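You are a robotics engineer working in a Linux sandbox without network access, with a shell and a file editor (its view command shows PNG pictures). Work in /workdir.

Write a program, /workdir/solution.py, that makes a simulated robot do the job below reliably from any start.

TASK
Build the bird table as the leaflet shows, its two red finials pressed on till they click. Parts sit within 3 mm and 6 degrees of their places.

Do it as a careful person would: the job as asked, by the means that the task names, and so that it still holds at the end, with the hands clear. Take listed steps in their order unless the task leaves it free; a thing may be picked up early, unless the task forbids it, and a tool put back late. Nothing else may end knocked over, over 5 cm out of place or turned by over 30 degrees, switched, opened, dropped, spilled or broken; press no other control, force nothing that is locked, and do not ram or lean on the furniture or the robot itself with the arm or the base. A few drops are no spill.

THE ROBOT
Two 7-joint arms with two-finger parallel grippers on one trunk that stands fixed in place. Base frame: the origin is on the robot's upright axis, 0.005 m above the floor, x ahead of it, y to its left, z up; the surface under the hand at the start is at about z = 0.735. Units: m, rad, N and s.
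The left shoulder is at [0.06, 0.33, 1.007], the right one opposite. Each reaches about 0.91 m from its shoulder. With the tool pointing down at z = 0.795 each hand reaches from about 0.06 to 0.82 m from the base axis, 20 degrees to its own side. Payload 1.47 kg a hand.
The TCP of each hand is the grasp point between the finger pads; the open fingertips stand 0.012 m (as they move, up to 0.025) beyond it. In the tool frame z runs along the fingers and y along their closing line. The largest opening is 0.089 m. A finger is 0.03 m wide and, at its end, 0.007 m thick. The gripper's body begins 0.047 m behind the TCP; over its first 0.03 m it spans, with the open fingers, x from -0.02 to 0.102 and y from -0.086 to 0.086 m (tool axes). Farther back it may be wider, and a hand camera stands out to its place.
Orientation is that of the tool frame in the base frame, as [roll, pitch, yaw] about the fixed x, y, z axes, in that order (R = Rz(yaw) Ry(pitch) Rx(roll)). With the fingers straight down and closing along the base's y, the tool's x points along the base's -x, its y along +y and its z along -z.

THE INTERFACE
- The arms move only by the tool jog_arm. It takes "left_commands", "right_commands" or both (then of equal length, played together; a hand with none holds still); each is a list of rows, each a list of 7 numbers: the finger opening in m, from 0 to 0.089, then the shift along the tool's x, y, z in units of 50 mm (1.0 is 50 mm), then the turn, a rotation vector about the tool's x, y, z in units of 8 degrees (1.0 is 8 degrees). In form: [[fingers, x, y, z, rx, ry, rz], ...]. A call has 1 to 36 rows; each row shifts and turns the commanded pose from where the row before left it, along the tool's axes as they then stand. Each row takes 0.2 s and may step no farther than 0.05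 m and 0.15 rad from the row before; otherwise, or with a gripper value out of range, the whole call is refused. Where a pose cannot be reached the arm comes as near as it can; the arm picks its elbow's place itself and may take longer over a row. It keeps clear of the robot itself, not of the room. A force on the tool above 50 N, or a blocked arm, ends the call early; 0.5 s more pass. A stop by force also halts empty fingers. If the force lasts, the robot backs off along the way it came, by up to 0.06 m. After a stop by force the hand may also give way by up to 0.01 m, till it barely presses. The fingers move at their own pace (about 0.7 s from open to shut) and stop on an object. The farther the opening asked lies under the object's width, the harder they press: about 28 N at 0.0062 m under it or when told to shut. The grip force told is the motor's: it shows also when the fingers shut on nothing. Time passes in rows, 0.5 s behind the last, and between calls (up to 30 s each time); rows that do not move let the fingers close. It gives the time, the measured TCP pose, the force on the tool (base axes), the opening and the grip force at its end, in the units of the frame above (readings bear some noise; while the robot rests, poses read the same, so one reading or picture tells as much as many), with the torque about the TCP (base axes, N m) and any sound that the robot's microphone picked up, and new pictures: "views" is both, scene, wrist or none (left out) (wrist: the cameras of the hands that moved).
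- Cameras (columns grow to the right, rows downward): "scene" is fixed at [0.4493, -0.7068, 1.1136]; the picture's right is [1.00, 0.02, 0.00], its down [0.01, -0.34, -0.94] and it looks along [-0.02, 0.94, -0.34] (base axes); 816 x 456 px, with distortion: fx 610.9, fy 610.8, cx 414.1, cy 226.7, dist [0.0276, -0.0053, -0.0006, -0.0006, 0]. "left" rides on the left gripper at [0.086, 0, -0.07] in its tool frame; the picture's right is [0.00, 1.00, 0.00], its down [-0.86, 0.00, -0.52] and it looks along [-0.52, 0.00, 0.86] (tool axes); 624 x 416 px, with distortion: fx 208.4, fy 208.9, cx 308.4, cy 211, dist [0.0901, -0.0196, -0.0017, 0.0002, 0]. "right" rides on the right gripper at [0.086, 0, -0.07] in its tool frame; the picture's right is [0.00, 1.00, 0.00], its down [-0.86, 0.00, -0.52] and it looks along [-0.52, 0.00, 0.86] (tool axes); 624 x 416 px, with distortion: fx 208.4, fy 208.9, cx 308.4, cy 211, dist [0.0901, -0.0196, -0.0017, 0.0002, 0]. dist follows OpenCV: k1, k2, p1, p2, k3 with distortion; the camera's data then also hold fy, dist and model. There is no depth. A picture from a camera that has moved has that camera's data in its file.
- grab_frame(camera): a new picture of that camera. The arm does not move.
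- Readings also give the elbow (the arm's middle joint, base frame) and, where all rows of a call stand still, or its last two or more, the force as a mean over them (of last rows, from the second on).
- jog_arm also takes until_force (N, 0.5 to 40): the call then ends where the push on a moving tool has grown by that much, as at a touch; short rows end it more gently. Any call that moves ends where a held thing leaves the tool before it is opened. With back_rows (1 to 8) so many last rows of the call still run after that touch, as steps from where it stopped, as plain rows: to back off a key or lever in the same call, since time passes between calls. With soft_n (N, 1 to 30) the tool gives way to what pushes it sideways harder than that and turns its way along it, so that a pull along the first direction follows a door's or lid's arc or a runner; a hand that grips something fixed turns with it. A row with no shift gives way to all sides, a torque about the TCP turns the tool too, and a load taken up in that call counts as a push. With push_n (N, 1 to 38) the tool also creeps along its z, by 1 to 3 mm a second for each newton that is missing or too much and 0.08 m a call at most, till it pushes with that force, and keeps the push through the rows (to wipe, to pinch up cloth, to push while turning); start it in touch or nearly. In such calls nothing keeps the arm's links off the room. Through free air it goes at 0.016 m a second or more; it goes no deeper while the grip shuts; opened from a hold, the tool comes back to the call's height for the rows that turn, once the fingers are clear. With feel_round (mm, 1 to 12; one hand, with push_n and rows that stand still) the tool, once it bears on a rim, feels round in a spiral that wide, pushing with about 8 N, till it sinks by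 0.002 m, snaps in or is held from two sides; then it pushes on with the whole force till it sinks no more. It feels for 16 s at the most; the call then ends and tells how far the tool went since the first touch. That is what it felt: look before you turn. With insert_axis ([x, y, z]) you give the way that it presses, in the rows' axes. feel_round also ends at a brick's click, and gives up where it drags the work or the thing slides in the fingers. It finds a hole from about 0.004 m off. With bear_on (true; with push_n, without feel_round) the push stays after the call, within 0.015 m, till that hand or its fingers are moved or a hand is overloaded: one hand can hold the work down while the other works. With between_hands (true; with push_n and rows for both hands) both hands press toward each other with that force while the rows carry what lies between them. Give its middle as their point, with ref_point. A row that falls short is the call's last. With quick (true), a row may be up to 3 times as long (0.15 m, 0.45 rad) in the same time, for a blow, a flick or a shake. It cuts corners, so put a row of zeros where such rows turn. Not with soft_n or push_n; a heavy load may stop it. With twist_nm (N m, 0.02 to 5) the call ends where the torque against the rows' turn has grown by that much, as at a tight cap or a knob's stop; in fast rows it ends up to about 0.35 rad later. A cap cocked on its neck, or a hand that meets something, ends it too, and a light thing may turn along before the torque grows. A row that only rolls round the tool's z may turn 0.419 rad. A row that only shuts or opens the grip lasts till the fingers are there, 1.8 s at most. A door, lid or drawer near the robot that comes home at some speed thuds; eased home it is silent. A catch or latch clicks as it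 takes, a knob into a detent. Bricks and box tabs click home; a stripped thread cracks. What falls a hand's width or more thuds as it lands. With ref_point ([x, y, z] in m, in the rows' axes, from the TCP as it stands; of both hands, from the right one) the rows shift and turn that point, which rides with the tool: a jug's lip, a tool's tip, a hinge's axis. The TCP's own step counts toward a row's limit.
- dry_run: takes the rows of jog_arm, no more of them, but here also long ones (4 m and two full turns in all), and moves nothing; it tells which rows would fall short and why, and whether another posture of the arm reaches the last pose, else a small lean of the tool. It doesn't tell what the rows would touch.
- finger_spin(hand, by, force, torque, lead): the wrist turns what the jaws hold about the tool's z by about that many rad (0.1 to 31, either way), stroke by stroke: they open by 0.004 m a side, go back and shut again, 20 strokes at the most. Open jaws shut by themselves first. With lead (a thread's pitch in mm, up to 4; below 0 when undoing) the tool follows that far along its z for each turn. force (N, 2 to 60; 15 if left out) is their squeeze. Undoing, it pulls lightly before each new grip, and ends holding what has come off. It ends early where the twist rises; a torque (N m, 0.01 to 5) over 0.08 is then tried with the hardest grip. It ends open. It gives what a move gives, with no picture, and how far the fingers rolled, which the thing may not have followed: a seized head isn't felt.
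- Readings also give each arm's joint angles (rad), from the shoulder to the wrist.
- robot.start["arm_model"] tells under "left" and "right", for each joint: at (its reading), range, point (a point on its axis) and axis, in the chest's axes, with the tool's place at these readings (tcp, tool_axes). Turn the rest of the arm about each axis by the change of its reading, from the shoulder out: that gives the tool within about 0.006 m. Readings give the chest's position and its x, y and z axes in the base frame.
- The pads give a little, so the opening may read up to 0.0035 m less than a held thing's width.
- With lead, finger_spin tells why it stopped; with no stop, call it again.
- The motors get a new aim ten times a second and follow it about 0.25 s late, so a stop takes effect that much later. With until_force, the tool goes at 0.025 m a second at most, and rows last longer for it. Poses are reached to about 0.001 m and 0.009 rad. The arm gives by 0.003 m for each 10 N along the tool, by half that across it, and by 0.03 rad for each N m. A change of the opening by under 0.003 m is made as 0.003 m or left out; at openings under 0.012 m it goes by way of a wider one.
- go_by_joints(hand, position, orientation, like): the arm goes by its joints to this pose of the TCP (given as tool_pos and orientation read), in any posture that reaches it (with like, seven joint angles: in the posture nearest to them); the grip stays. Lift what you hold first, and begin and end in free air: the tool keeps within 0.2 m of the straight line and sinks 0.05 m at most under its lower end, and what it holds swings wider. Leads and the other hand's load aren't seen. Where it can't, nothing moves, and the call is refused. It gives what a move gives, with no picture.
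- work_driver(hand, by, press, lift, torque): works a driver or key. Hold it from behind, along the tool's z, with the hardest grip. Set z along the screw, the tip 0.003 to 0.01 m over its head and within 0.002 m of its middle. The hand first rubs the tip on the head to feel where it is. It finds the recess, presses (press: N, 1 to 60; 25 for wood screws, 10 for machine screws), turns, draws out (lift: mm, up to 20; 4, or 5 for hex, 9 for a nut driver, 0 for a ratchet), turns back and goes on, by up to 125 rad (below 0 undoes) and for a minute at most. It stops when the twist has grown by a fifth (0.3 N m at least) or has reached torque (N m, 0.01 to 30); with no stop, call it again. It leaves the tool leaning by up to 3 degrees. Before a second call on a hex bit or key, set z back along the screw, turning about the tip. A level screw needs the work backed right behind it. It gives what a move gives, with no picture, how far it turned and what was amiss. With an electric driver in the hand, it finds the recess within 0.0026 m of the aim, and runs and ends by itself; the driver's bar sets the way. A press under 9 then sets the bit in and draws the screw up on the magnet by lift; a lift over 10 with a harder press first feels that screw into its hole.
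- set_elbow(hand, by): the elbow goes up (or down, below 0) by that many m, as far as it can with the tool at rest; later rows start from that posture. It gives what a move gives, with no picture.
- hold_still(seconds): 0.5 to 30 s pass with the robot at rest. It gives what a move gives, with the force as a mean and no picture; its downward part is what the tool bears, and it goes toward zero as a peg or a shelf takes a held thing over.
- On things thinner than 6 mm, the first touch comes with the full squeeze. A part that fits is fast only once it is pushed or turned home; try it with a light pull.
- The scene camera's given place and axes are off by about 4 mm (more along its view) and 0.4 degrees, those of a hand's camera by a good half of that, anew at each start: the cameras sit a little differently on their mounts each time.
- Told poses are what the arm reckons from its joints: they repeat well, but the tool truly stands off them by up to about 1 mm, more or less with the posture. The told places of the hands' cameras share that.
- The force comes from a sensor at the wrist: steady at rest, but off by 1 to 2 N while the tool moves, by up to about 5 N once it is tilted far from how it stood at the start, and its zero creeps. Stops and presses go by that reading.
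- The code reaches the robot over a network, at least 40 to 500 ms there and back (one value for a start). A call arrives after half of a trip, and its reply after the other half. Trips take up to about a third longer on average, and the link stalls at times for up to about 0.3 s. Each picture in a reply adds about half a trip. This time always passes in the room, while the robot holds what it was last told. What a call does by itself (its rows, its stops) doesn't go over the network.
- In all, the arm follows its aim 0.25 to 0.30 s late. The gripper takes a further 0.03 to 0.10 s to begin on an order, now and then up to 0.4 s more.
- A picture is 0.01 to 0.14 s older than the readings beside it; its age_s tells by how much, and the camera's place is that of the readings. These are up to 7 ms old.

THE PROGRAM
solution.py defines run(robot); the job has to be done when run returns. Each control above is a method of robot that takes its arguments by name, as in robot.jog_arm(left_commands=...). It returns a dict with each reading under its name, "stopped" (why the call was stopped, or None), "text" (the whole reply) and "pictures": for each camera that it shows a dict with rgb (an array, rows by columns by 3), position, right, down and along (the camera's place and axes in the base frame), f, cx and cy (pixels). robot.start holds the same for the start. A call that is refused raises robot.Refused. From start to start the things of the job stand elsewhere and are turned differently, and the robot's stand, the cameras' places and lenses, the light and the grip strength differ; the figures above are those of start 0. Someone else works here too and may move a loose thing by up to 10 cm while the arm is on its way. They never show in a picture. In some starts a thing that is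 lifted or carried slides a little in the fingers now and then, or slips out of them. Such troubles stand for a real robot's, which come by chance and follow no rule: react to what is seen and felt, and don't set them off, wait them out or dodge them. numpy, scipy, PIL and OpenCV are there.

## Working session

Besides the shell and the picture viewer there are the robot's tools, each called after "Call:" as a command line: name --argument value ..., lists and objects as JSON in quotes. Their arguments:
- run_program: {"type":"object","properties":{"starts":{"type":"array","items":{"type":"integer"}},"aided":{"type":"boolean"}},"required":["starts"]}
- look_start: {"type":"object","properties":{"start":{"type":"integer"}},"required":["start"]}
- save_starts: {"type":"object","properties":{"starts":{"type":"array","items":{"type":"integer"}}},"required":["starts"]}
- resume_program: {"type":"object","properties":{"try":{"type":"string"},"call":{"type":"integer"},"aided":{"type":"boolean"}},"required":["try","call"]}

Start 0 reads:
clock: 0.0
left_tool_pos: [0.4318, 0.4353, 1.0029]
left_orientation: [3.141, 0.0, -3.142]
left_wrist_force: [0.0, 0.0, 0.0]
left_moment: [0.0, 0.0, 0.0]
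left_gripper_width: 0.0888
left_finger_force: 0.1
left_joint angles: [-0.712, -0.328, 0.387, 2.243, 0.131, 1.206, 2.751]
left_elbow: [0.036, 0.283, 1.3]
right_tool_pos: [0.4627, 0.0024, 0.9941]
right_orientation: [3.141, 0.0, -3.141]
right_wrist_force: [0.0, 0.0, 0.0]
right_moment: [0.0, 0.0, 0.0]
right_gripper_width: 0.0888
right_finger_force: 0.0
right_joint angles: [0.459, 0.164, 0.25, 1.768, -0.044, 1.215, -2.419]
right_elbow: [0.142, -0.2751, 1.2879]
chest position: [-0.0001, -0.0001, 1.007]
chest axes: [[1.0, -0.0002, 0.0], [0.0002, 1.0, 0.0], [0.0, 0.0, 1.0]]
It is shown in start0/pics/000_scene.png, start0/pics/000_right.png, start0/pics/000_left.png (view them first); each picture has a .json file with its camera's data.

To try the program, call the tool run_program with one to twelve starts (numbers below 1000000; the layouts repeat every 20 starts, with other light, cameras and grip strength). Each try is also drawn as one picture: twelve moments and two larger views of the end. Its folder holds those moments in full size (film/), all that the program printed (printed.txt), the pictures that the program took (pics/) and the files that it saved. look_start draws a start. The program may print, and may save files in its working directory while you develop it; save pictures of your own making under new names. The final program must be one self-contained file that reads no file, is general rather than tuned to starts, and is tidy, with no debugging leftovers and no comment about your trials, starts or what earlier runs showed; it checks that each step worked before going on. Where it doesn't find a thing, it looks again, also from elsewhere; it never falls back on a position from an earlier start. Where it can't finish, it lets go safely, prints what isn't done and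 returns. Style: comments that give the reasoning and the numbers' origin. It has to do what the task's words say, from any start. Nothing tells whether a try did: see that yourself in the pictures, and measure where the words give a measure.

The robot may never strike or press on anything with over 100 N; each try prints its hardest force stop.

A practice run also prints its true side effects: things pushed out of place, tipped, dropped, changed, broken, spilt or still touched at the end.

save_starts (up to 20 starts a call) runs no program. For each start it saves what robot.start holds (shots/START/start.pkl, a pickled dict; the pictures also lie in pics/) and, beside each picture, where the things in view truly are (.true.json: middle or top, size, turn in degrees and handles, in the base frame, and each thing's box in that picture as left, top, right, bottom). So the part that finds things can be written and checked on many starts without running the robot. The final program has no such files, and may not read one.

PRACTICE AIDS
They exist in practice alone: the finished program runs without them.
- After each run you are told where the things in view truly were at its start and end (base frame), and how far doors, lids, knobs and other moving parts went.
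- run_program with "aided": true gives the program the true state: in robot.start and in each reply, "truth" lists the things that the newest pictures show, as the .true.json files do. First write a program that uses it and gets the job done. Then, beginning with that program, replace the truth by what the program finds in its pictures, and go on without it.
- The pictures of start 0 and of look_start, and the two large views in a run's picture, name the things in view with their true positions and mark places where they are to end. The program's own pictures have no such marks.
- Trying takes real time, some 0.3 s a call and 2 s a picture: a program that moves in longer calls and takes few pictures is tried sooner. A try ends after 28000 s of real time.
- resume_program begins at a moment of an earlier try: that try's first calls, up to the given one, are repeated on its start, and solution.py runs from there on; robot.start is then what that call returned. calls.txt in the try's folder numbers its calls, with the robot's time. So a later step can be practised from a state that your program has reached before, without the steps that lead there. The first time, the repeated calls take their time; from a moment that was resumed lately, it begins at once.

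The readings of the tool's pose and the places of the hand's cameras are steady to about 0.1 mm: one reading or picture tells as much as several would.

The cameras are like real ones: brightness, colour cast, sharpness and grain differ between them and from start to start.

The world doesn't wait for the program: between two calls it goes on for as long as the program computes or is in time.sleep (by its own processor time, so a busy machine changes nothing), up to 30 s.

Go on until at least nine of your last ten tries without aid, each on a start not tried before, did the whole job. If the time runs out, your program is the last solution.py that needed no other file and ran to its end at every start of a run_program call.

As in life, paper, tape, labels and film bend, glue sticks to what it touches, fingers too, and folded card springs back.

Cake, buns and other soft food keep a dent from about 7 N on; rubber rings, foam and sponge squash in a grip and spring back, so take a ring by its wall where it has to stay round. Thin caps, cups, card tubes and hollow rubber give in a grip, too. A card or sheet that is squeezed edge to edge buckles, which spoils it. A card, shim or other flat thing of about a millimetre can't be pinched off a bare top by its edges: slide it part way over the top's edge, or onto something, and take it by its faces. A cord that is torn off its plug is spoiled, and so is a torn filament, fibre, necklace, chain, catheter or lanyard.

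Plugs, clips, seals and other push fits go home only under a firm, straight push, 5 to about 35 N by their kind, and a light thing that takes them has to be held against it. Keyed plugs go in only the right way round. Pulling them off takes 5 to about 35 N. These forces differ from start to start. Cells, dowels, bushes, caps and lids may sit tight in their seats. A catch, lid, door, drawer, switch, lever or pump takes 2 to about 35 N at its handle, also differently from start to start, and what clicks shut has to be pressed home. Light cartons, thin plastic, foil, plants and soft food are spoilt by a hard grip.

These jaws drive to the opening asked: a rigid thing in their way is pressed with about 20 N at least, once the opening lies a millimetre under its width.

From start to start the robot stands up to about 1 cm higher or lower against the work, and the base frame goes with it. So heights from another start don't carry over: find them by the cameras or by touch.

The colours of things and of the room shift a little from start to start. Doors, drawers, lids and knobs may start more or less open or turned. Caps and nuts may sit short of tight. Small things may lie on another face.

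```bash
cd /workdir; ls -laR . | head -50; cat start0/pics/*.json; nproc; free -g
```

```text
.:
total 16
drwxr-xr-x  4 agent agent 4096 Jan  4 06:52 .
drwxr-xr-x 22 root  root  4096 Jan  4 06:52 ..
drwxr-xr-x  2 agent agent 4096 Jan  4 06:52 pics
drwxr-xr-x  3 agent agent 4096 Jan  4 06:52 start0

./pics:
total 8
drwxr-xr-x 2 agent agent 4096 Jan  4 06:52 .
drwxr-xr-x 4 agent agent 4096 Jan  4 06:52 ..

./start0:
total 12
drwxr-xr-x 3 agent agent 4096 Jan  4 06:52 .
drwxr-xr-x 4 agent agent 4096 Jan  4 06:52 ..
drwxr-xr-x 2 agent agent 4096 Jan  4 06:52 pics

./start0/pics:
total 1360
drwxr-xr-x 2 agent agent   4096 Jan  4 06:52 .
drwxr-xr-x 3 agent agent   4096 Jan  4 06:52 ..
-rw-r--r-- 1 agent agent    275 Jan  1  1970 000_left.json
-rw-r--r-- 1 agent agent 417215 Jan  1  1970 000_left.png
-rw-r--r-- 1 agent agent    275 Jan  1  1970 000_right.json
-rw-r--r-- 1 agent agent 358171 Jan  1  1970 000_right.png
-rw-r--r-- 1 agent agent    278 Jan  1  1970 000_scene.json
-rw-r--r-- 1 agent agent 590006 Jan  1  1970 000_scene.png
{"position": [0.3461, 0.4349, 1.0742], "right": [0.0007, 1.0, -0.0008], "down": [0.8557, -0.0002, 0.5174], "along": [0.5174, -0.001, -0.8557], "f": 208.4, "cx": 308.4, "cy": 211.0, "fy": 208.9, "dist": [0.0901, -0.0196, -0.0017, 0.0002, 0], "model": "radial", "age_s": 0.037}{"position": [0.377, 0.0029, 1.0645], "right": [0.0013, 1.0, -0.0002], "down": [0.8555, -0.0009, 0.5177], "along": [0.5177, -0.0009, -0.8555], "f": 208.4, "cx": 308.4, "cy": 211.0, "fy": 208.9, "dist": [0.0901, -0.0196, -0.0017, 0.0002, 0], "model": "radial", "age_s": 0.043}{"position": [0.4493, -0.7068, 1.1136], "right": [0.9998, 0.0174, 0.0], "down": [0.0059, -0.3361, -0.9418], "along": [-0.0164, 0.9417, -0.3361], "f": 610.9, "cx": 414.1, "cy": 226.7, "fy": 610.8, "dist": [0.0276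, -0.0053, -0.0006, -0.0006, 0], "model": "radial", "age_s": 0.122}2
               total        used        free      shared  buff/cache   available
Mem:               3           0           3           0           0           3
Swap:              0           0           0
```

View /workdir/start0/pics/000_scene.png

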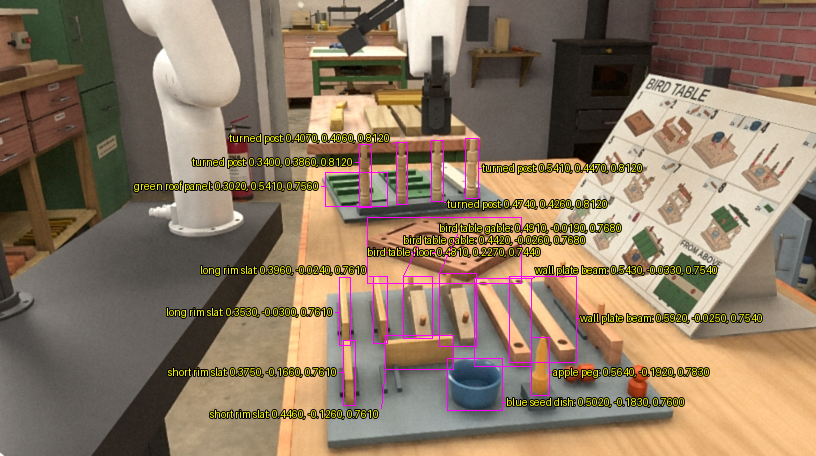

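View /workdir/start0/pics/000_right.png

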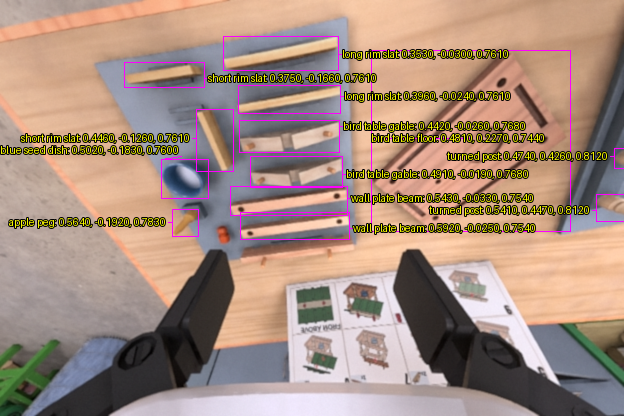

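View /workdir/start0/pics/000_left.png

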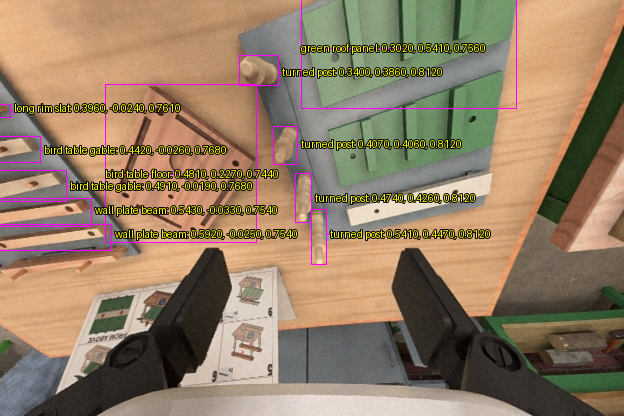

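Call:
save_starts --starts '[0,1,2,3,4,5,6,7,8,9,10,11,12,13,14,15,16,17,18,19]'

```text
shots/0: start.pkl, pics/000_scene.true.json, pics/000_right.true.json, pics/000_left.true.json
shots/1: start.pkl, pics/000_scene.true.json, pics/000_right.true.json, pics/000_left.true.json
shots/2: start.pkl, pics/000_scene.true.json, pics/000_right.true.json, pics/000_left.true.json
shots/3: start.pkl, pics/000_scene.true.json, pics/000_right.true.json, pics/000_left.true.json
shots/4: start.pkl, pics/000_scene.true.json, pics/000_right.true.json, pics/000_left.true.json
shots/5: start.pkl, pics/000_scene.true.json, pics/000_right.true.json, pics/000_left.true.json
shots/6: start.pkl, pics/000_scene.true.json, pics/000_right.true.json, pics/000_left.true.json
shots/7: start.pkl, pics/000_scene.true.json, pics/000_right.true.json, pics/000_left.true.json
shots/8: start.pkl, pics/000_scene.true.json, pics/000_right.true.json, pics/000_left.true.json
shots/9: start.pkl, pics/000_scene.true.json, pics/000_right.true.json, pics/000_left.true.json
shots/10: start.pkl, pics/000_scene.true.json, pics/000_right.true.json, pics/000_left.true.json
shots/11: start.pkl, pics/000_scene.true.json, pics/000_right.true.json, pics/000_left.true.json
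shots/12: start.pkl, pics/000_scene.true.json, pics/000_right.true.json, pics/000_left.true.json
shots/13: start.pkl, pics/000_scene.true.json, pics/000_right.true.json, pics/000_left.true.json
shots/14: start.pkl, pics/000_scene.true.json, pics/000_right.true.json, pics/000_left.true.json
shots/15: start.pkl, pics/000_scene.true.json, pics/000_right.true.json, pics/000_left.true.json
shots/16: start.pkl, pics/000_scene.true.json, pics/000_right.true.json, pics/000_left.true.json
shots/17: start.pkl, pics/000_scene.true.json, pics/000_right.true.json, pics/000_left.true.json
shots/18: start.pkl, pics/000_scene.true.json, pics/000_right.true.json, pics/000_left.true.json
shots/19: start.pkl, pics/000_scene.true.json, pics/000_right.true.json, pics/000_left.true.json
```

```bash
cd /workdir; ls shots/0 shots/0/* pics | head -40; python3 -c "
import cv2,scipy,numpy,sys;print(cv2.__version__,scipy.__version__,numpy.__version__,sys.version)"; pip list 2>/dev/null; which gcc g++ cc
```

```text
shots/0/start.pkl

pics:

shots/0:
pics
start.pkl

shots/0/pics:
000_left.json
000_left.png
000_left.true.json
000_right.json
000_right.png
000_right.true.json
000_scene.json
000_scene.png
000_scene.true.json
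4.12.0 1.16.1 2.3.5 3.13.15 (main, Aug  5 2026, 12:25:43) [GCC 15.3.0]which: no gcc in (/usr/local/sbin:/usr/local/bin:/usr/sbin:/usr/bin:/sbin:/bin)
which: no g++ in (/usr/local/sbin:/usr/local/bin:/usr/sbin:/usr/bin:/sbin:/bin)
which: no cc in (/usr/local/sbin:/usr/local/bin:/usr/sbin:/usr/bin:/sbin:/bin)
```

```bash
cd /workdir; cat shots/0/pics/000_scene.true.json; echo; cat shots/0/pics/000_left.true.json; echo; python3 -c "
import pickle
d=pickle.load(open('shots/0/start.pkl','rb'))
for k,v in d.items():
    if k=='pictures':
        for c,p in v.items(): print(c,{a:(b if a!='rgb' else b.shape) for a,b in p.items()})
    else: print(k,repr(v))
"; python3 -c "help('modules')" 2>/dev/null | tail -80 | head -80 | tr -s ' \n' ' '
```

```text
{"time_s": 0.0, "things": [{"name": "bird table floor", "centre": [0.481, 0.227, 0.744], "size": [0.2, 0.15, 0.018], "yaw": -39.0, "tilt": 0, "foot_top_z": [0.735, 0.753], "box": [367, 217, 521, 283]}, {"name": "long rim slat", "centre": [0.353, -0.03, 0.761], "size": [0.124, 0.008, 0.03], "yaw": -81.0, "tilt": 0, "foot_top_z": [0.746, 0.776], "box": [339, 277, 350, 345]}, {"name": "short rim slat", "centre": [0.375, -0.166, 0.761], "size": [0.074, 0.008, 0.03], "yaw": -81.0, "tilt": 0, "foot_top_z": [0.746, 0.776], "box": [343, 340, 355, 405]}, {"name": "long rim slat", "centre": [0.396, -0.024, 0.761], "size": [0.124, 0.008, 0.03], "yaw": -81.0, "tilt": 0, "foot_top_z": [0.746, 0.776], "box": [373, 276, 387, 343]}, {"name": "short rim slat", "centre": [0.446, -0.126, 0.761], "size": [0.074, 0.008, 0.03], "yaw": -169.0, "tilt": 0, "foot_top_z": [0.746, 0.776], "box": [385, 335, 453, 369]}, {"name": "blue seed dish", "centre": [0.502, -0.183, 0.76], "size": [0.054, 0.053, 0.026], "yaw": 20.0, "tilt": 0, "foot_top_z": [0.746, 0.773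], "box": [447, 358, 502, 410]}, {"name": "apple peg", "centre": [0.564, -0.192, 0.783], "size": [0.016, 0.016, 0.071], "yaw": -81.0, "tilt": 0, "foot_top_z": [0.747, 0.818], "box": [531, 337, 549, 395]}, {"name": "turned post", "centre": [0.34, 0.386, 0.812], "size": [0.02, 0.02, 0.13], "yaw": -73.0, "tilt": 0, "foot_top_z": [0.747, 0.877], "box": [359, 144, 371, 207]}, {"name": "turned post", "centre": [0.407, 0.406, 0.812], "size": [0.02, 0.02, 0.13], "yaw": -73.0, "tilt": 0, "foot_top_z": [0.747, 0.877], "box": [396, 142, 407, 204]}, {"name": "turned post", "centre": [0.474, 0.426, 0.812], "size": [0.02, 0.02, 0.13], "yaw": -73.0, "tilt": 0, "foot_top_z": [0.747, 0.877], "box": [431, 140, 443, 201]}, {"name": "turned post", "centre": [0.541, 0.447, 0.812], "size": [0.02, 0.02, 0.13], "yaw": -73.0, "tilt": 0, "foot_top_z": [0.747, 0.877], "box": [465, 138, 478, 198]}, {"name": "wall plate beam", "centre": [0.543, -0.033, 0.754], "size": [0.192, 0.018, 0.016], "yaw": -81.0, "tilt": 0, "foot_top_z": [0.746, 0.762], "box": [474, 278, 531, 366]}, {"name": "bird table gable", "centre": [0.442, -0.026, 0.768], "size": [0.018, 0.14, 0.043], "yaw": 9.0, "tilt": 0, "foot_top_z": [0.746, 0.79], "box": [403, 276, 432, 338]}, {"name": "green roof panel", "centre": [0.302, 0.541, 0.756], "size": [0.216, 0.092, 0.02], "yaw": -73.0, "tilt": 0, "foot_top_z": [0.746, 0.766], "box": [325, 172, 387, 206]}, {"name": "wall plate beam", "centre": [0.592, -0.025, 0.754], "size": [0.192, 0.018, 0.016], "yaw": -81.0, "tilt": 0, "foot_top_z": [0.746, 0.762], "box": [509, 276, 576, 362]}, {"name": "bird table gable", "centre": [0.491, -0.019, 0.768], "size": [0.018, 0.14, 0.043], "yaw": 9.0, "tilt": 0, "foot_top_z": [0.746, 0.79], "box": [439, 273, 476, 346]}]}
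{"time_s": 0.0, "things": [{"name": "bird table floor", "centre": [0.481, 0.227, 0.744], "size": [0.2, 0.15, 0.018], "yaw": -39.0, "tilt": 0, "foot_top_z": [0.735, 0.753], "box": [105, 84, 256, 242]}, {"name": "long rim slat", "centre": [0.353, -0.03, 0.761], "size": [0.124, 0.008, 0.03], "yaw": -81.0, "tilt": 0, "foot_top_z": [0.746, 0.776]}, {"name": "short rim slat", "centre": [0.375, -0.166, 0.761], "size": [0.074, 0.008, 0.03], "yaw": -81.0, "tilt": 0, "foot_top_z": [0.746, 0.776]}, {"name": "long rim slat", "centre": [0.396, -0.024, 0.761], "size": [0.124, 0.008, 0.03], "yaw": -81.0, "tilt": 0, "foot_top_z": [0.746, 0.776], "box": [-20, 104, 10, 117]}, {"name": "short rim slat", "centre": [0.446, -0.126, 0.761], "size": [0.074, 0.008, 0.03], "yaw": -169.0, "tilt": 0, "foot_top_z": [0.746, 0.776]}, {"name": "blue seed dish", "centre": [0.502, -0.183, 0.76], "size": [0.054, 0.053, 0.026], "yaw": 20.0, "tilt": 0, "foot_top_z": [0.746, 0.773]}, {"name": "apple peg", "centre": [0.564, -0.192, 0.783], "size": [0.016, 0.016, 0.071], "yaw": -81.0, "tilt": 0, "foot_top_z": [0.747, 0.818]}, {"name": "turned post", "centre": [0.34, 0.386, 0.812], "size": [0.02, 0.02, 0.13], "yaw": -73.0, "tilt": 0, "foot_top_z": [0.747, 0.877], "box": [239, 55, 278, 85]}, {"name": "turned post", "centre": [0.407, 0.406, 0.812], "size": [0.02, 0.02, 0.13], "yaw": -73.0, "tilt": 0, "foot_top_z": [0.747, 0.877], "box": [273, 126, 297, 164]}, {"name": "turned post", "centre": [0.474, 0.426, 0.812], "size": [0.02, 0.02, 0.13], "yaw": -73.0, "tilt": 0, "foot_top_z": [0.747, 0.877], "box": [295, 173, 311, 222]}, {"name": "turned post", "centre": [0.541, 0.447, 0.812], "size": [0.02, 0.02, 0.13], "yaw": -73.0, "tilt": 0, "foot_top_z": [0.747, 0.877], "box": [311, 209, 326, 264]}, {"name": "wall plate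 beam", "centre": [0.543, -0.033, 0.754], "size": [0.192, 0.018, 0.016], "yaw": -81.0, "tilt": 0, "foot_top_z": [0.746, 0.762], "box": [-19, 198, 91, 226]}, {"name": "bird table gable", "centre": [0.442, -0.026, 0.768], "size": [0.018, 0.14, 0.043], "yaw": 9.0, "tilt": 0, "foot_top_z": [0.746, 0.79], "box": [-20, 136, 40, 162]}, {"name": "green roof panel", "centre": [0.302, 0.541, 0.756], "size": [0.216, 0.092, 0.02], "yaw": -73.0, "tilt": 0, "foot_top_z": [0.746, 0.766], "box": [301, -7, 516, 108]}, {"name": "wall plate beam", "centre": [0.592, -0.025, 0.754], "size": [0.192, 0.018, 0.016], "yaw": -81.0, "tilt": 0, "foot_top_z": [0.746, 0.762], "box": [-10, 224, 111, 250]}, {"name": "bird table gable", "centre": [0.491, -0.019, 0.768], "size": [0.018, 0.14, 0.043], "yaw": 9.0, "tilt": 0, "foot_top_z": [0.746, 0.79], "box": [-19, 170, 66, 201]}]}
stopped None
text 'clock: 0.0\nleft_tool_pos: [0.4318, 0.4353, 1.0029]\nleft_orientation: [3.141, 0.0, -3.142]\nleft_wrist_force: [0.0, 0.0, 0.0]\nleft_moment: [0.0, 0.0, 0.0]\nleft_gripper_width: 0.0888\nleft_finger_force: 0.1\nleft_joint angles: [-0.712, -0.328, 0.387, 2.243, 0.131, 1.206, 2.751]\nleft_elbow: [0.036, 0.283, 1.3]\nright_tool_pos: [0.4627, 0.0024, 0.9941]\nright_orientation: [3.141, 0.0, -3.141]\nright_wrist_force: [0.0, 0.0, 0.0]\nright_moment: [0.0, 0.0, 0.0]\nright_gripper_width: 0.0888\nright_finger_force: 0.0\nright_joint angles: [0.459, 0.164, 0.25, 1.768, -0.044, 1.215, -2.419]\nright_elbow: [0.142, -0.2751, 1.2879]\nchest position: [-0.0001, -0.0001, 1.007]\nchest axes: [[1.0, -0.0002, 0.0], [0.0002, 1.0, 0.0], [0.0, 0.0, 1.0]]'
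clock 0.0
left_tool_pos [0.4318, 0.4353, 1.0029]
left_orientation [3.141, 0.0, -3.142]
left_wrist_force [0.0, 0.0, 0.0]
left_moment [0.0, 0.0, 0.0]
left_gripper_width 0.0888
left_finger_force 0.1
left_joint angles [-0.712, -0.328, 0.387, 2.243, 0.131, 1.206, 2.751]
left_elbow [0.036, 0.283, 1.3]
right_tool_pos [0.4627, 0.0024, 0.9941]
right_orientation [3.141, 0.0, -3.141]
right_wrist_force [0.0, 0.0, 0.0]
right_moment [0.0, 0.0, 0.0]
right_gripper_width 0.0888
right_finger_force 0.0
right_joint angles [0.459, 0.164, 0.25, 1.768, -0.044, 1.215, -2.419]
right_elbow [0.142, -0.2751, 1.2879]
chest position [-0.0001, -0.0001, 1.007]
chest axes [[1.0, -0.0002, 0.0], [0.0002, 1.0, 0.0], [0.0, 0.0, 1.0]]
scene {'position': array([ 0.4493, -0.7068,  1.1136]), 'right': array([0.9998, 0.0174, 0.    ]), 'down': array([ 0.0059, -0.3361, -0.9418]), 'along': array([-0.0164,  0.9417, -0.3361]), 'f': 610.9, 'cx': 414.1, 'cy': 226.7, 'fy': 610.8, 'dist': array([ 0.0276, -0.0053, -0.0006, -0.0006,  0.    ]), 'model': 'radial', 'age_s': 0.122, 'rgb': (456, 816, 3)}
right {'position': array([0.377 , 0.0029, 1.0645]), 'right': array([ 1.3e-03,  1.0e+00, -2.0e-04]), 'down': array([ 0.8555, -0.0009,  0.5177]), 'along': array([ 0.5177, -0.0009, -0.8555]), 'f': 208.4, 'cx': 308.4, 'cy': 211.0, 'fy': 208.9, 'dist': array([ 0.0901, -0.0196, -0.0017,  0.0002,  0.    ]), 'model': 'radial', 'age_s': 0.043, 'rgb': (416, 624, 3)}
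left {'position': array([0.3461, 0.4349, 1.0742]), 'right': array([ 7.e-04,  1.e+00, -8.e-04]), 'down': array([ 8.557e-01, -2.000e-04,  5.174e-01]), 'along': array([ 0.5174, -0.001 , -0.8557]), 'f': 208.4, 'cx': 308.4, 'cy': 211.0, 'fy': 208.9, 'dist': array([ 0.0901, -0.0196, -0.0017,  0.0002,  0.    ]), 'model': 'radial', 'age_s': 0.037, 'rgb': (416, 624, 3)}
arm_model {'left': {'at': [-0.71244, -0.32795, 0.38694, 2.24327, 0.13055, 1.2069, 2.75081], 'range': [[-3.05433, 3.05433], [-2.02458, 2.05949], [-3.05433, 3.05433], [-0.05236, 3.15905], [-3.05433, 3.05433], [-1.65806, 3.10669], [-3.05433, 3.05433]], 'point': [[0.06, 0.33, 0.0], [0.06, 0.33, 0.0], [-0.0114, 0.2683, 0.2774], [0.0363, 0.2834, 0.293], [0.3614, 0.4064, 0.2428], [0.3614, 0.4064, 0.2428], [0.4316, 0.4354, 0.1458]], 'axis': [[0.0, 0.0, -1.0], [-0.6536, 0.7568, 0.0], [0.2438, 0.2106, -0.9467], [-0.3349, 0.9344, 0.1216], [-0.8639, -0.356, 0.3563], [-0.381, 0.9246, 0.0], [0.0003, 0.0001, 1.0]], 'slides': [False, False, False, False, False, False, False], 'tcp': [0.4316, 0.4354, -0.004], 'tool_axes': [[-1.0, -0.0001, 0.0003], [-0.0001, 1.0, -0.0001], [-0.0003, -0.0001, -1.0]]}, 'right': {'at': [0.45989, 0.16458, 0.24958, 1.76802, -0.04328, 1.21405, -2.4199], 'range': [[-3.05433, 3.05433], [-2.02458, 2.05949], [-3.05433, 3.05433], [-0.05236, 3.15905], [-3.05433, 3.05433], [-1.65806, 3.10669], [-3.05433, 3.05433]], 'point': [[0.06, -0.33, 0.0], [0.06, -0.33, 0.0], [0.103, -0.3087, 0.289], [0.1422, -0.2748, 0.2807], [0.4058, -0.0475, 0.2337], [0.4058, -0.0475, 0.2337], [0.4629, 0.0027, 0.1368]], 'axis': [[0.0, 0.0, 1.0], [-0.4438, 0.8961, 0.0], [0.1468, 0.0727, 0.9865], [-0.6484, 0.7602, 0.0404], [0.7038, 0.6188, -0.349], [-0.6603, 0.751, 0.0], [0.0002, 0.0002, -1.0]], 'slides': [False, False, False, False, False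, False, False], 'tcp': [0.4629, 0.0027, -0.013], 'tool_axes': [[-1.0, 0.0005, -0.0002], [0.0005, 1.0, 0.0002], [0.0002, 0.0002, -1.0]]}}
__future__ _string fileinput resource __hello__ _strptime fnmatch rlcompleter __phello__ _struct fractions robot_link _abc _suggestions fsspec runpy _aix_support _symtable ftplib sched _android_support _sysconfig functools scipy _apple_support _sysconfigdata__linux_x86_64-linux-gnu gc secrets _ast _testbuffer genericpath select _asyncio _testcapi getopt selectors _bisect _testclinic getpass shelve _blake2 _testclinic_limited gettext shlex _bz2 _testexternalinspection glfw shutil _codecs _testimportmultiple glob signal _codecs_cn _testinternalcapi graphlib site _codecs_hk _testlimitedcapi grp smtplib _codecs_iso2022 _testmultiphase gzip socket _codecs_jp _testsinglephase hashlib socketserver _codecs_kr _thread heapq sqlite3 _codecs_tw _threading_local hmac sre_compile _collections _tokenize html sre_constants _collections_abc _tracemalloc http sre_parse _colorize _typing idlelib ssl _compat_pickle _uuid imaplib stat _compression _warnings importlib statistics _contextvars _weakref importlib_resources string _csv _weakrefset inspect stringprep _ctypes _xxtestfuzz io struct _ctypes_test _zoneinfo ipaddress subprocess _curses abc itertools symtable _curses_panel absl json sys _datetime antigravity keyword sysconfig _dbm argparse linecache syslog _decimal array locale tabnanny _elementtree ast logging tarfile _functools asyncio lzma tempfile _gdbm atexit mailbox termios _hashlib base64 marshal test _heapq bdb math textwrap _imp binascii mimetypes this _interpchannels bisect mmap threading _interpqueues builtins modulefinder time _interpreters bz2 mujoco timeit _io cProfile multiprocessing tkinter _ios_support calendar netrc token _json cmath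 ntpath tokenize _locale cmd nturl2path tomllib _lsprof code numbers trace _lzma codecs numpy traceback _markupbase codeop opcode tracemalloc _md5 collections operator tty _multibytecodec colorsys optparse turtle _multiprocessing compileall os turtledemo _opcode concurrent pathlib types _opcode_metadata configparser pdb typing _operator contextlib pickle typing_extensions _osx_support contextvars pickletools unicodedata _pickle copy pkgutil unittest _posixshmem copyreg platform urllib _posixsubprocess csv plistlib uuid _py_abc ctypes poplib venv _pydatetime curses posix warnings _pydecimal cv2 posixpath wave _pyio dataclasses pprint weakref _pylong datetime profile webbrowser _pyrepl dbm pstats wsgiref _queue decimal pty xml _random difflib pwd xmlrpc _sha1 dis py_compile xxlimited _sha2 doctest pyclbr xxlimited_35 _sha3 email pydoc xxsubtype _signal encodings pydoc_data zipapp _sitebuiltins ensurepip pyexpat zipfile _socket enum queue zipimport _sqlite3 errno quopri zipp _sre etils random zlib _ssl faulthandler re zoneinfo Enter any module name to get more help. Or, type "modules spam" to search for modules whose name or summary contain the string "spam". 
```

```bash
cd /workdir; mkdir -p tmp; python3 -c "
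from PIL import Image
im=Image.open('shots/0/pics/000_scene.png')
im.crop((540,60,816,330)).resize((276*5,270*5),Image.LANCZOS).save('tmp/leaf.png')
im.crop((300,120,700,456)).resize((400*4,336*4),Image.LANCZOS).save('tmp/parts.png')
W=Image.new('RGB',(4*490,5*274))
for s in range(20):
    W.paste(Image.open(f'shots/{s}/pics/000_scene.png').resize((490,274),Image.LANCZOS),((s%4)*490,(s//4)*274))
W.save('tmp/all.png')
"
```

```text
(no output)
```

View /workdir/tmp/leaf.png

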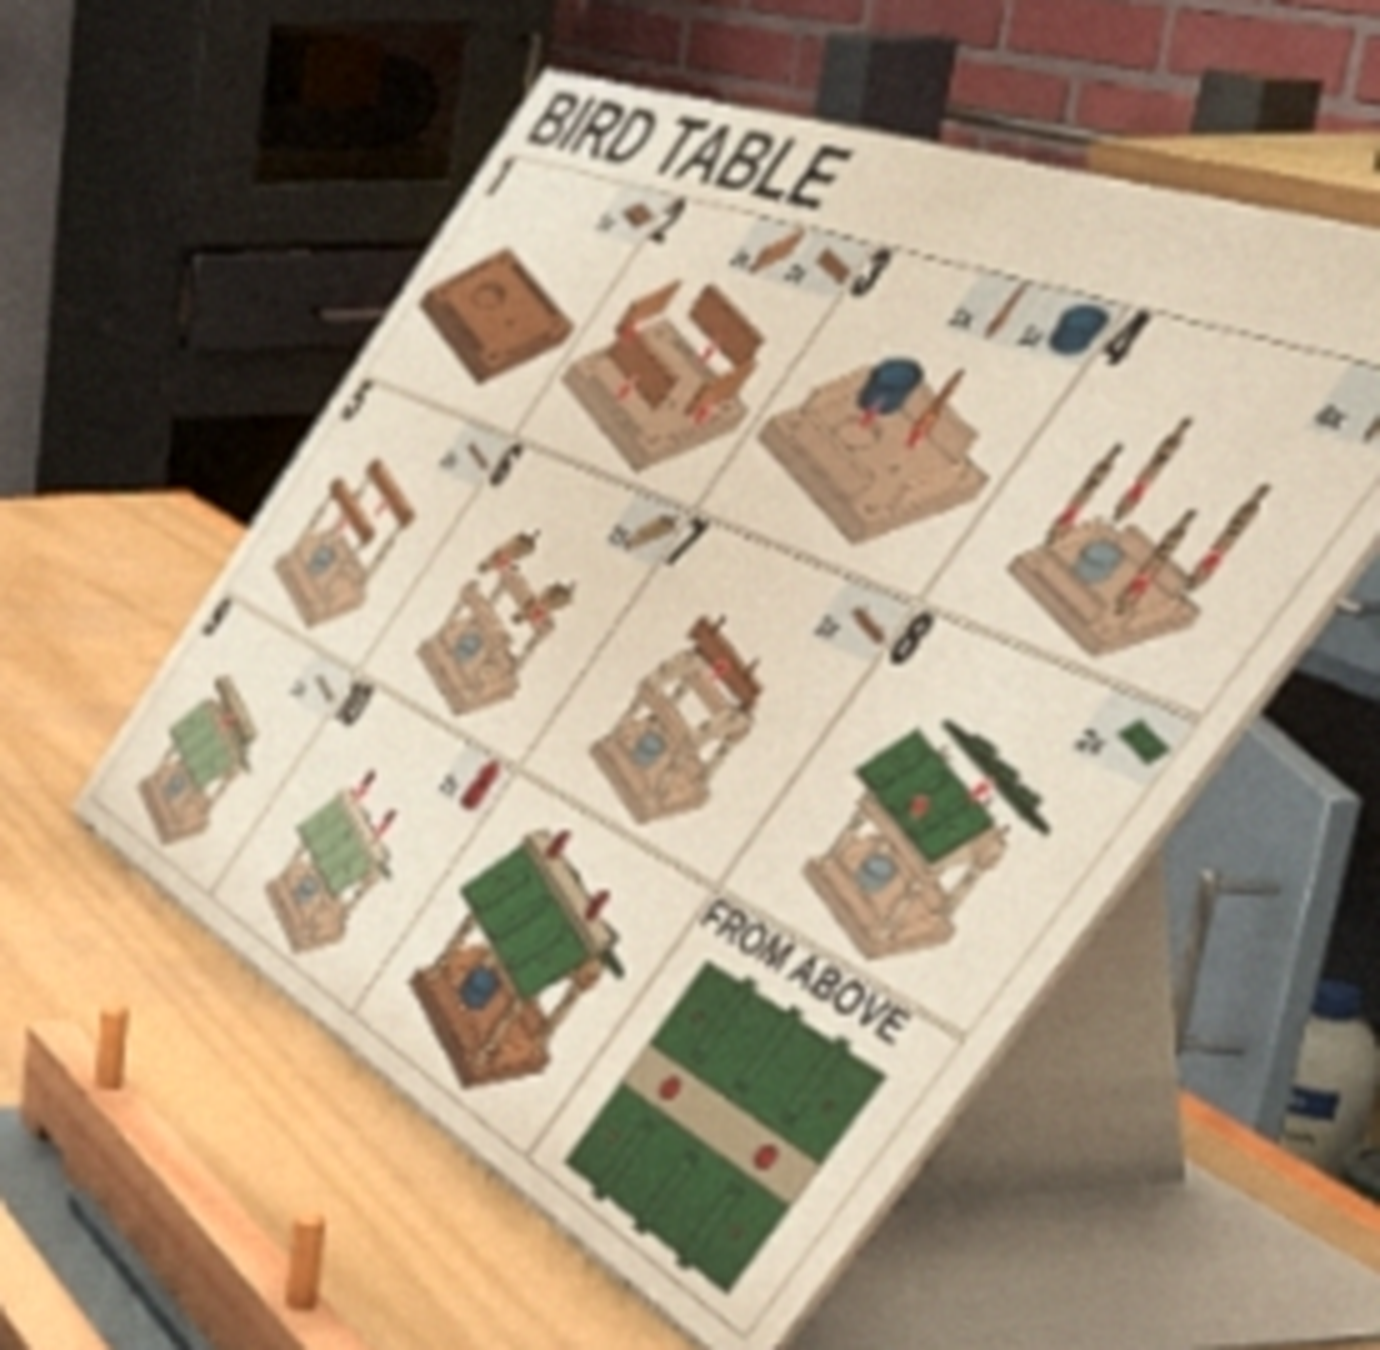

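View /workdir/tmp/parts.png

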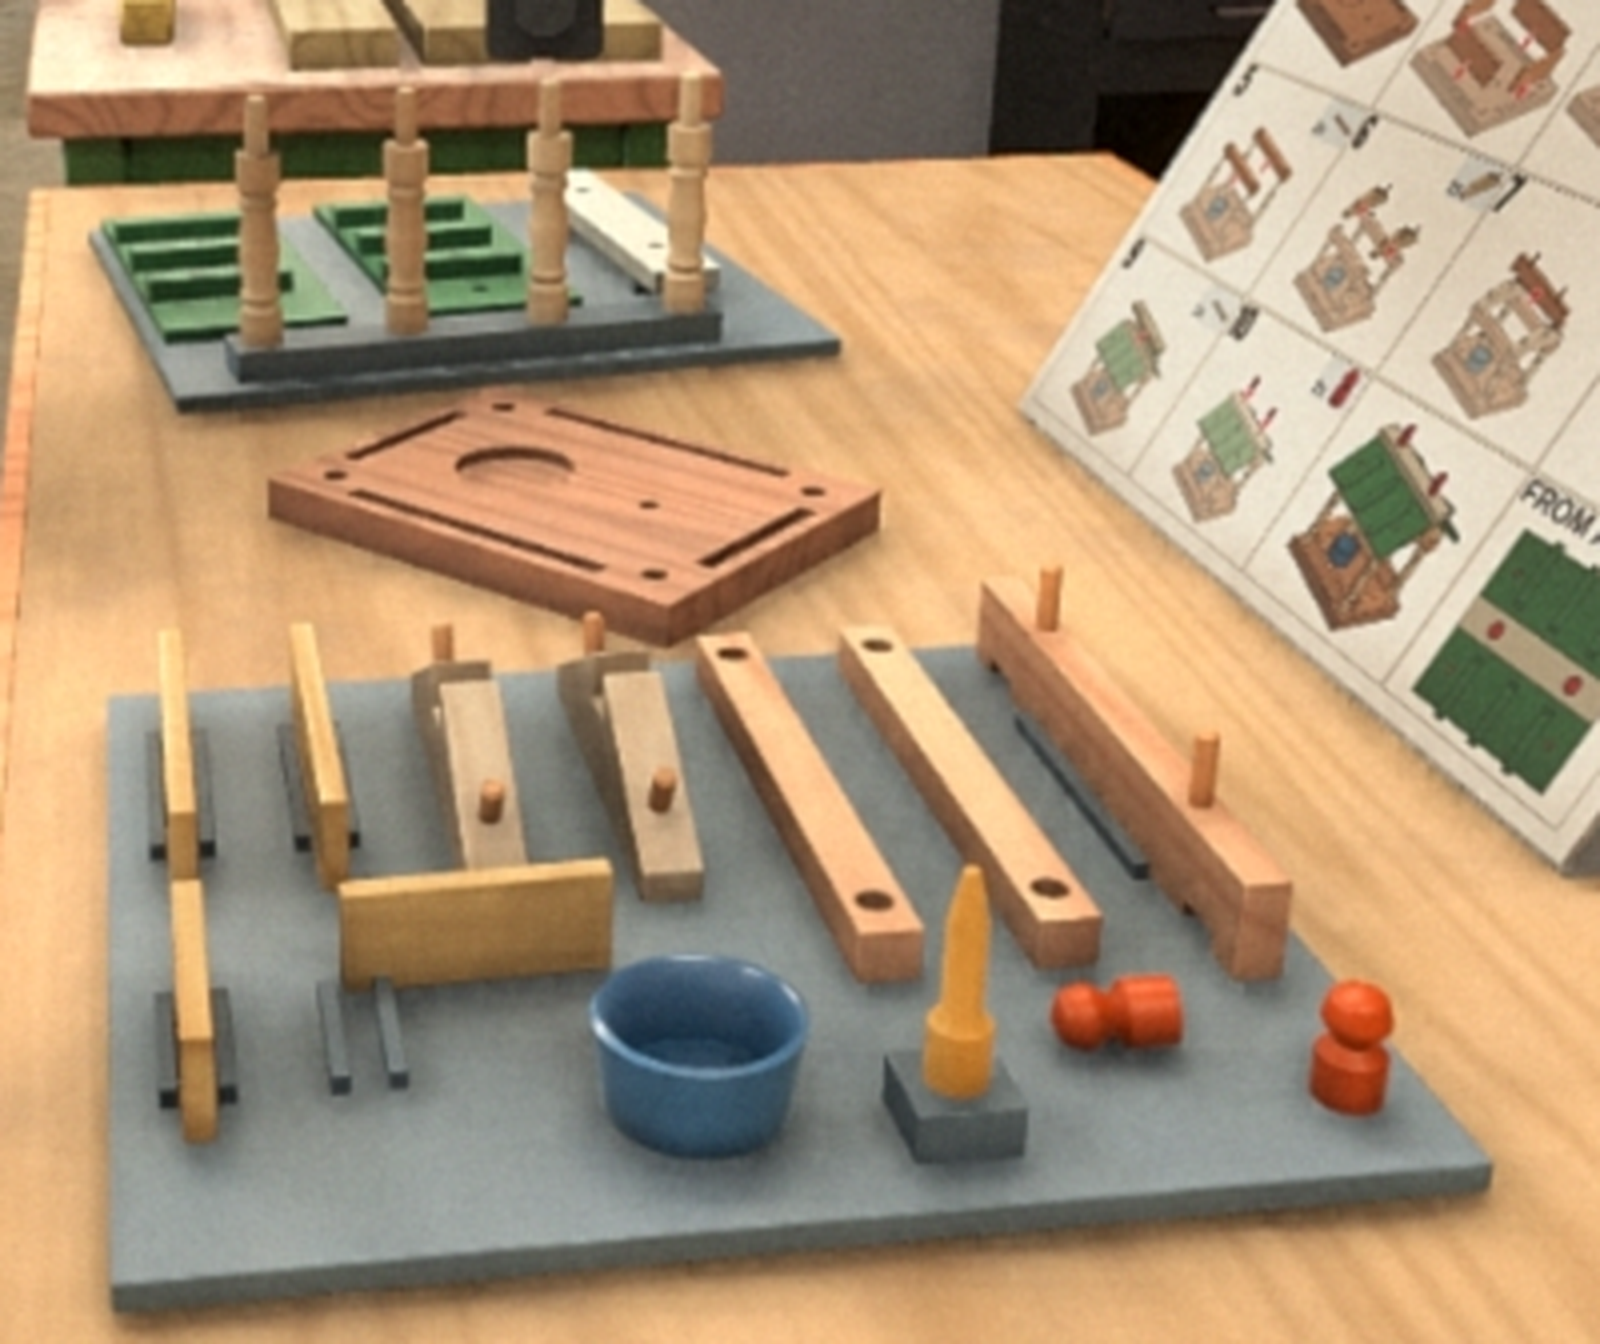

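View /workdir/tmp/all.png

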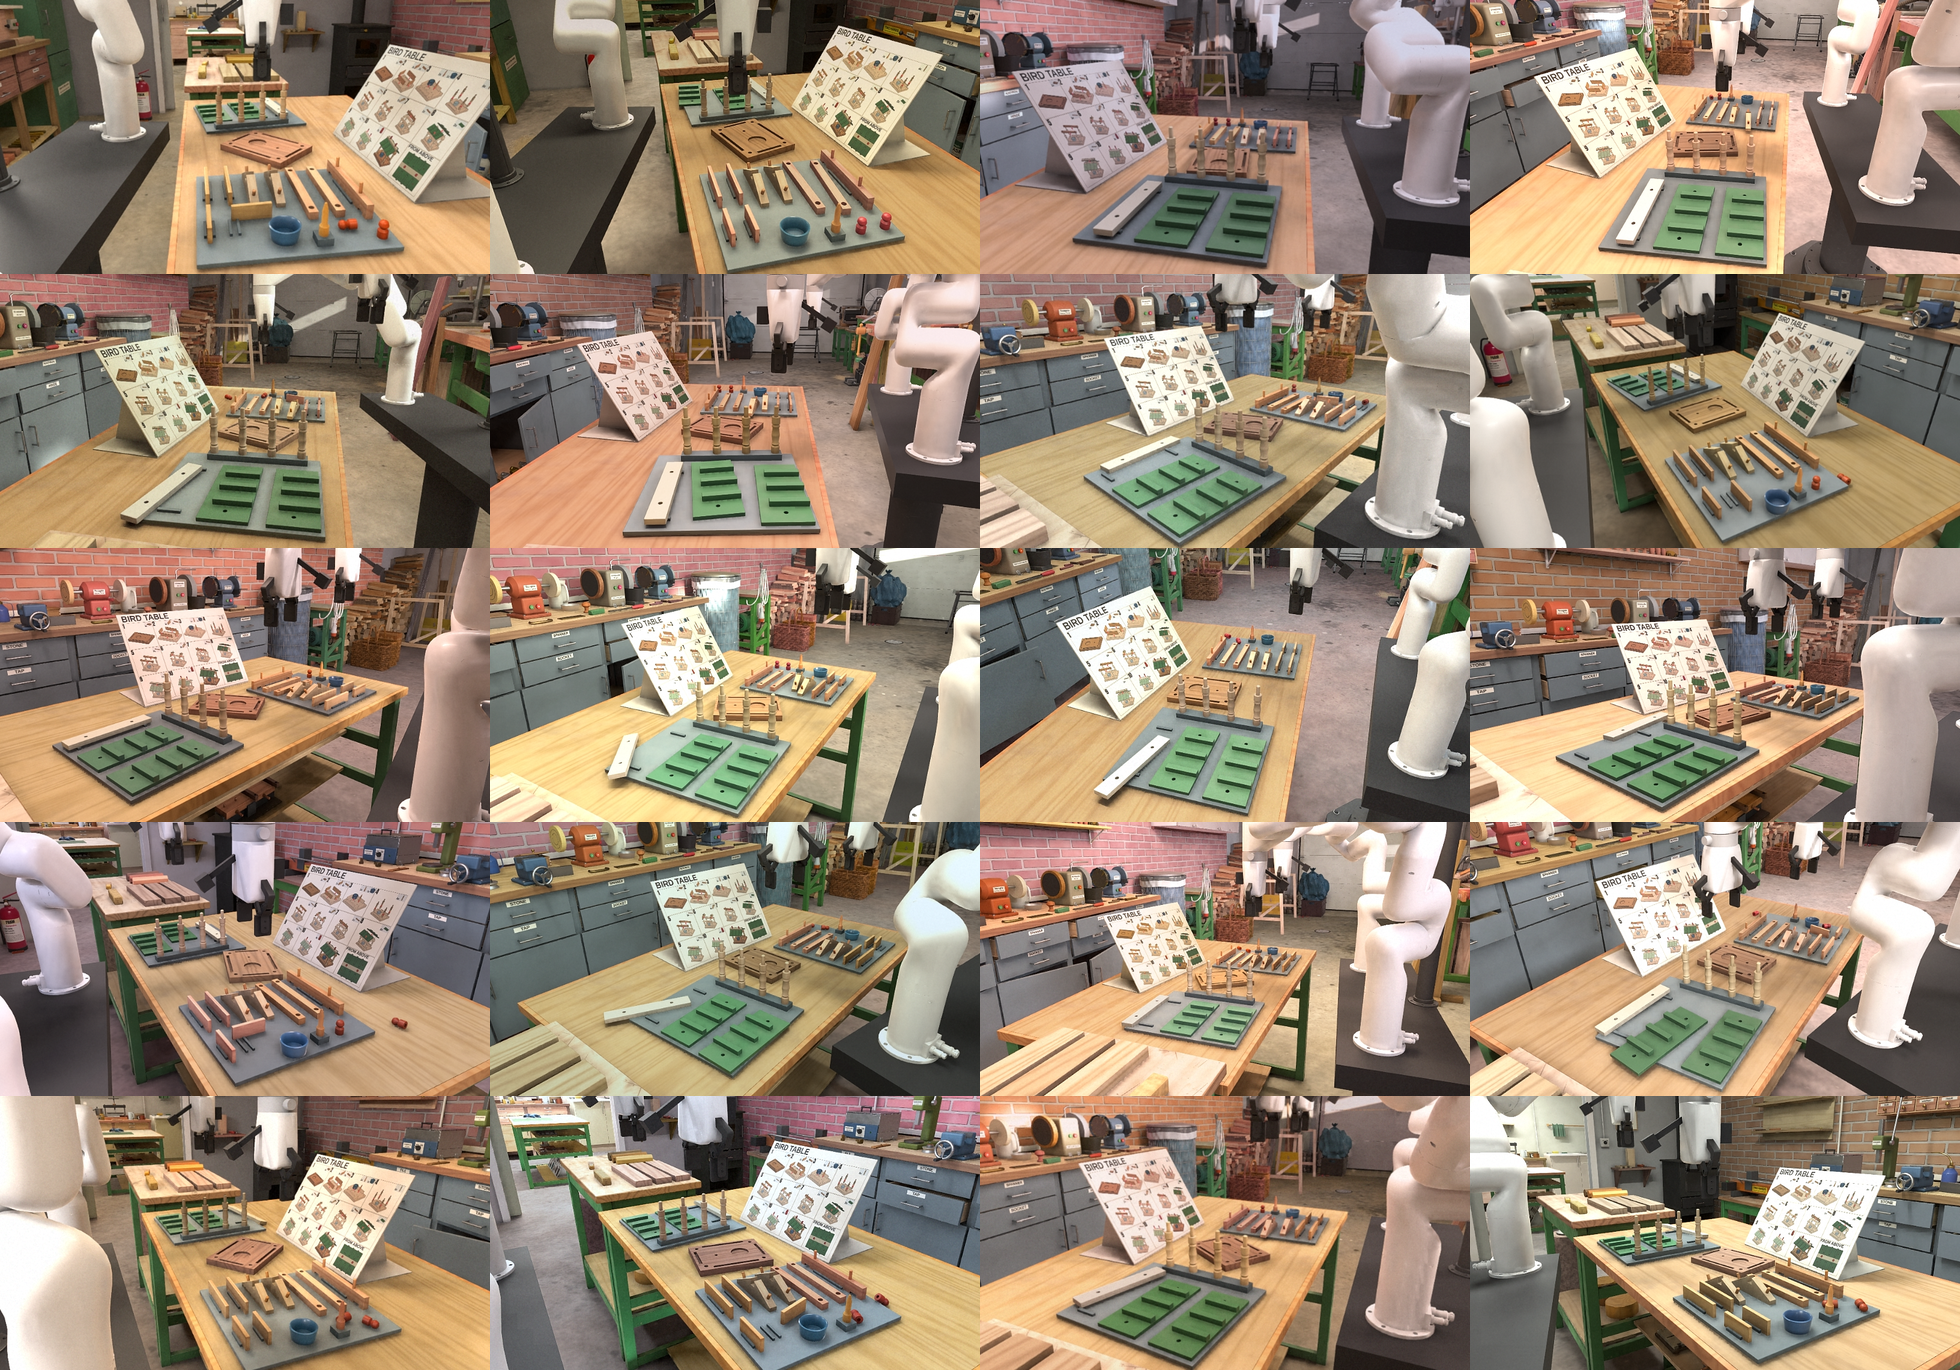

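```bash
cd /workdir; python3 -c "
import json,pickle,numpy as np
for s in range(20):
    d=pickle.load(open(f'shots/{s}/start.pkl','rb'))
    T={}
    for c in ['scene','left','right']:
        for t in json.load(open(f'shots/{s}/pics/000_{c}.true.json'))['things']:
            T[(t['name'],tuple(t['centre']))]=t
    f=[t for t in T.values() if 'floor' in t['name']][0]
    print(s,len(T),'floor',f['centre'],f['size'],f['yaw'],'L',d['left_tool_pos'],'R',d['right_tool_pos'],'cam',d['scene']['position'],d['scene']['f'],d['left']['f'],d['right']['f'],d['left']['rgb'].shape,d['scene']['rgb'].shape)
    if s in (1,2,13):
        for t in T.values(): print('    ',t['name'],t['centre'],t['size'],t['yaw'],t['tilt'])
"; python3 -c "
import json,pickle,numpy as np,collections
S=collections.defaultdict(set)
for s in range(20):
    for c in ['scene','left','right']:
        for t in json.load(open(f'/workdir/shots/{s}/pics/000_{c}.true.json'))['things']:
            S[t['name']].add((tuple(t['size']),t['tilt']))
for k,v in S.items(): print(k,v)
"
```

```text
bird table floor {((0.2, 0.15, 0.018), 0)}
long rim slat {((0.124, 0.008, 0.03), 0)}
short rim slat {((0.074, 0.008, 0.03), 0)}
blue seed dish {((0.054, 0.053, 0.026), 0)}
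apple peg {((0.016, 0.016, 0.071), 0)}
turned post {((0.02, 0.02, 0.13), 0)}
wall plate beam {((0.192, 0.018, 0.016), 0)}
bird table gable {((0.018, 0.14, 0.043), 0)}
green roof panel {((0.216, 0.092, 0.02), 0)}Traceback (most recent call last):
  File "<string>", line 10, in <module>
    print(s,len(T),'floor',f['centre'],f['size'],f['yaw'],'L',d['left_tool_pos'],'R',d['right_tool_pos'],'cam',d['scene']['position'],d['scene']['f'],d['left']['f'],d['right']['f'],d['left']['rgb'].shape,d['scene']['rgb'].shape)
                                                                                                               ~^^^^^^^^^
KeyError: 'scene'
```

Call:
look_start --start 13

```text
clock: 0.0
left_tool_pos: [0.4036, 0.3885, 1.0575]
left_orientation: [-3.141, 0.0, 3.142]
left_wrist_force: [0.0, 0.0, 0.0]
left_moment: [0.0, 0.0, 0.0]
left_gripper_width: 0.0888
left_finger_force: 0.0
left_joint angles: [-0.834, -0.527, 0.515, 2.201, 0.253, 1.414, 2.721]
left_elbow: [0.0069, 0.233, 1.2831]
right_tool_pos: [0.4628, 0.0032, 1.0385]
right_orientation: [3.14, 0.0, 3.14]
right_wrist_force: [0.0, 0.0, 0.0]
right_moment: [0.0, 0.0, 0.0]
right_gripper_width: 0.0888
right_finger_force: 0.0
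right_joint angles: [0.545, 0.15, 0.161, 1.655, -0.024, 1.337, -2.431]
right_elbow: [0.137, -0.2738, 1.2891]
chest position: [0.0001, 0.0, 1.007]
chest axes: [[1.0, -0.0003, 0.0], [0.0003, 1.0, 0.0], [0.0, 0.0, 1.0]]
pictures: runs/002_start13/pics/000_scene.png, runs/002_start13/pics/000_right.png, runs/002_start13/pics/000_left.png
```

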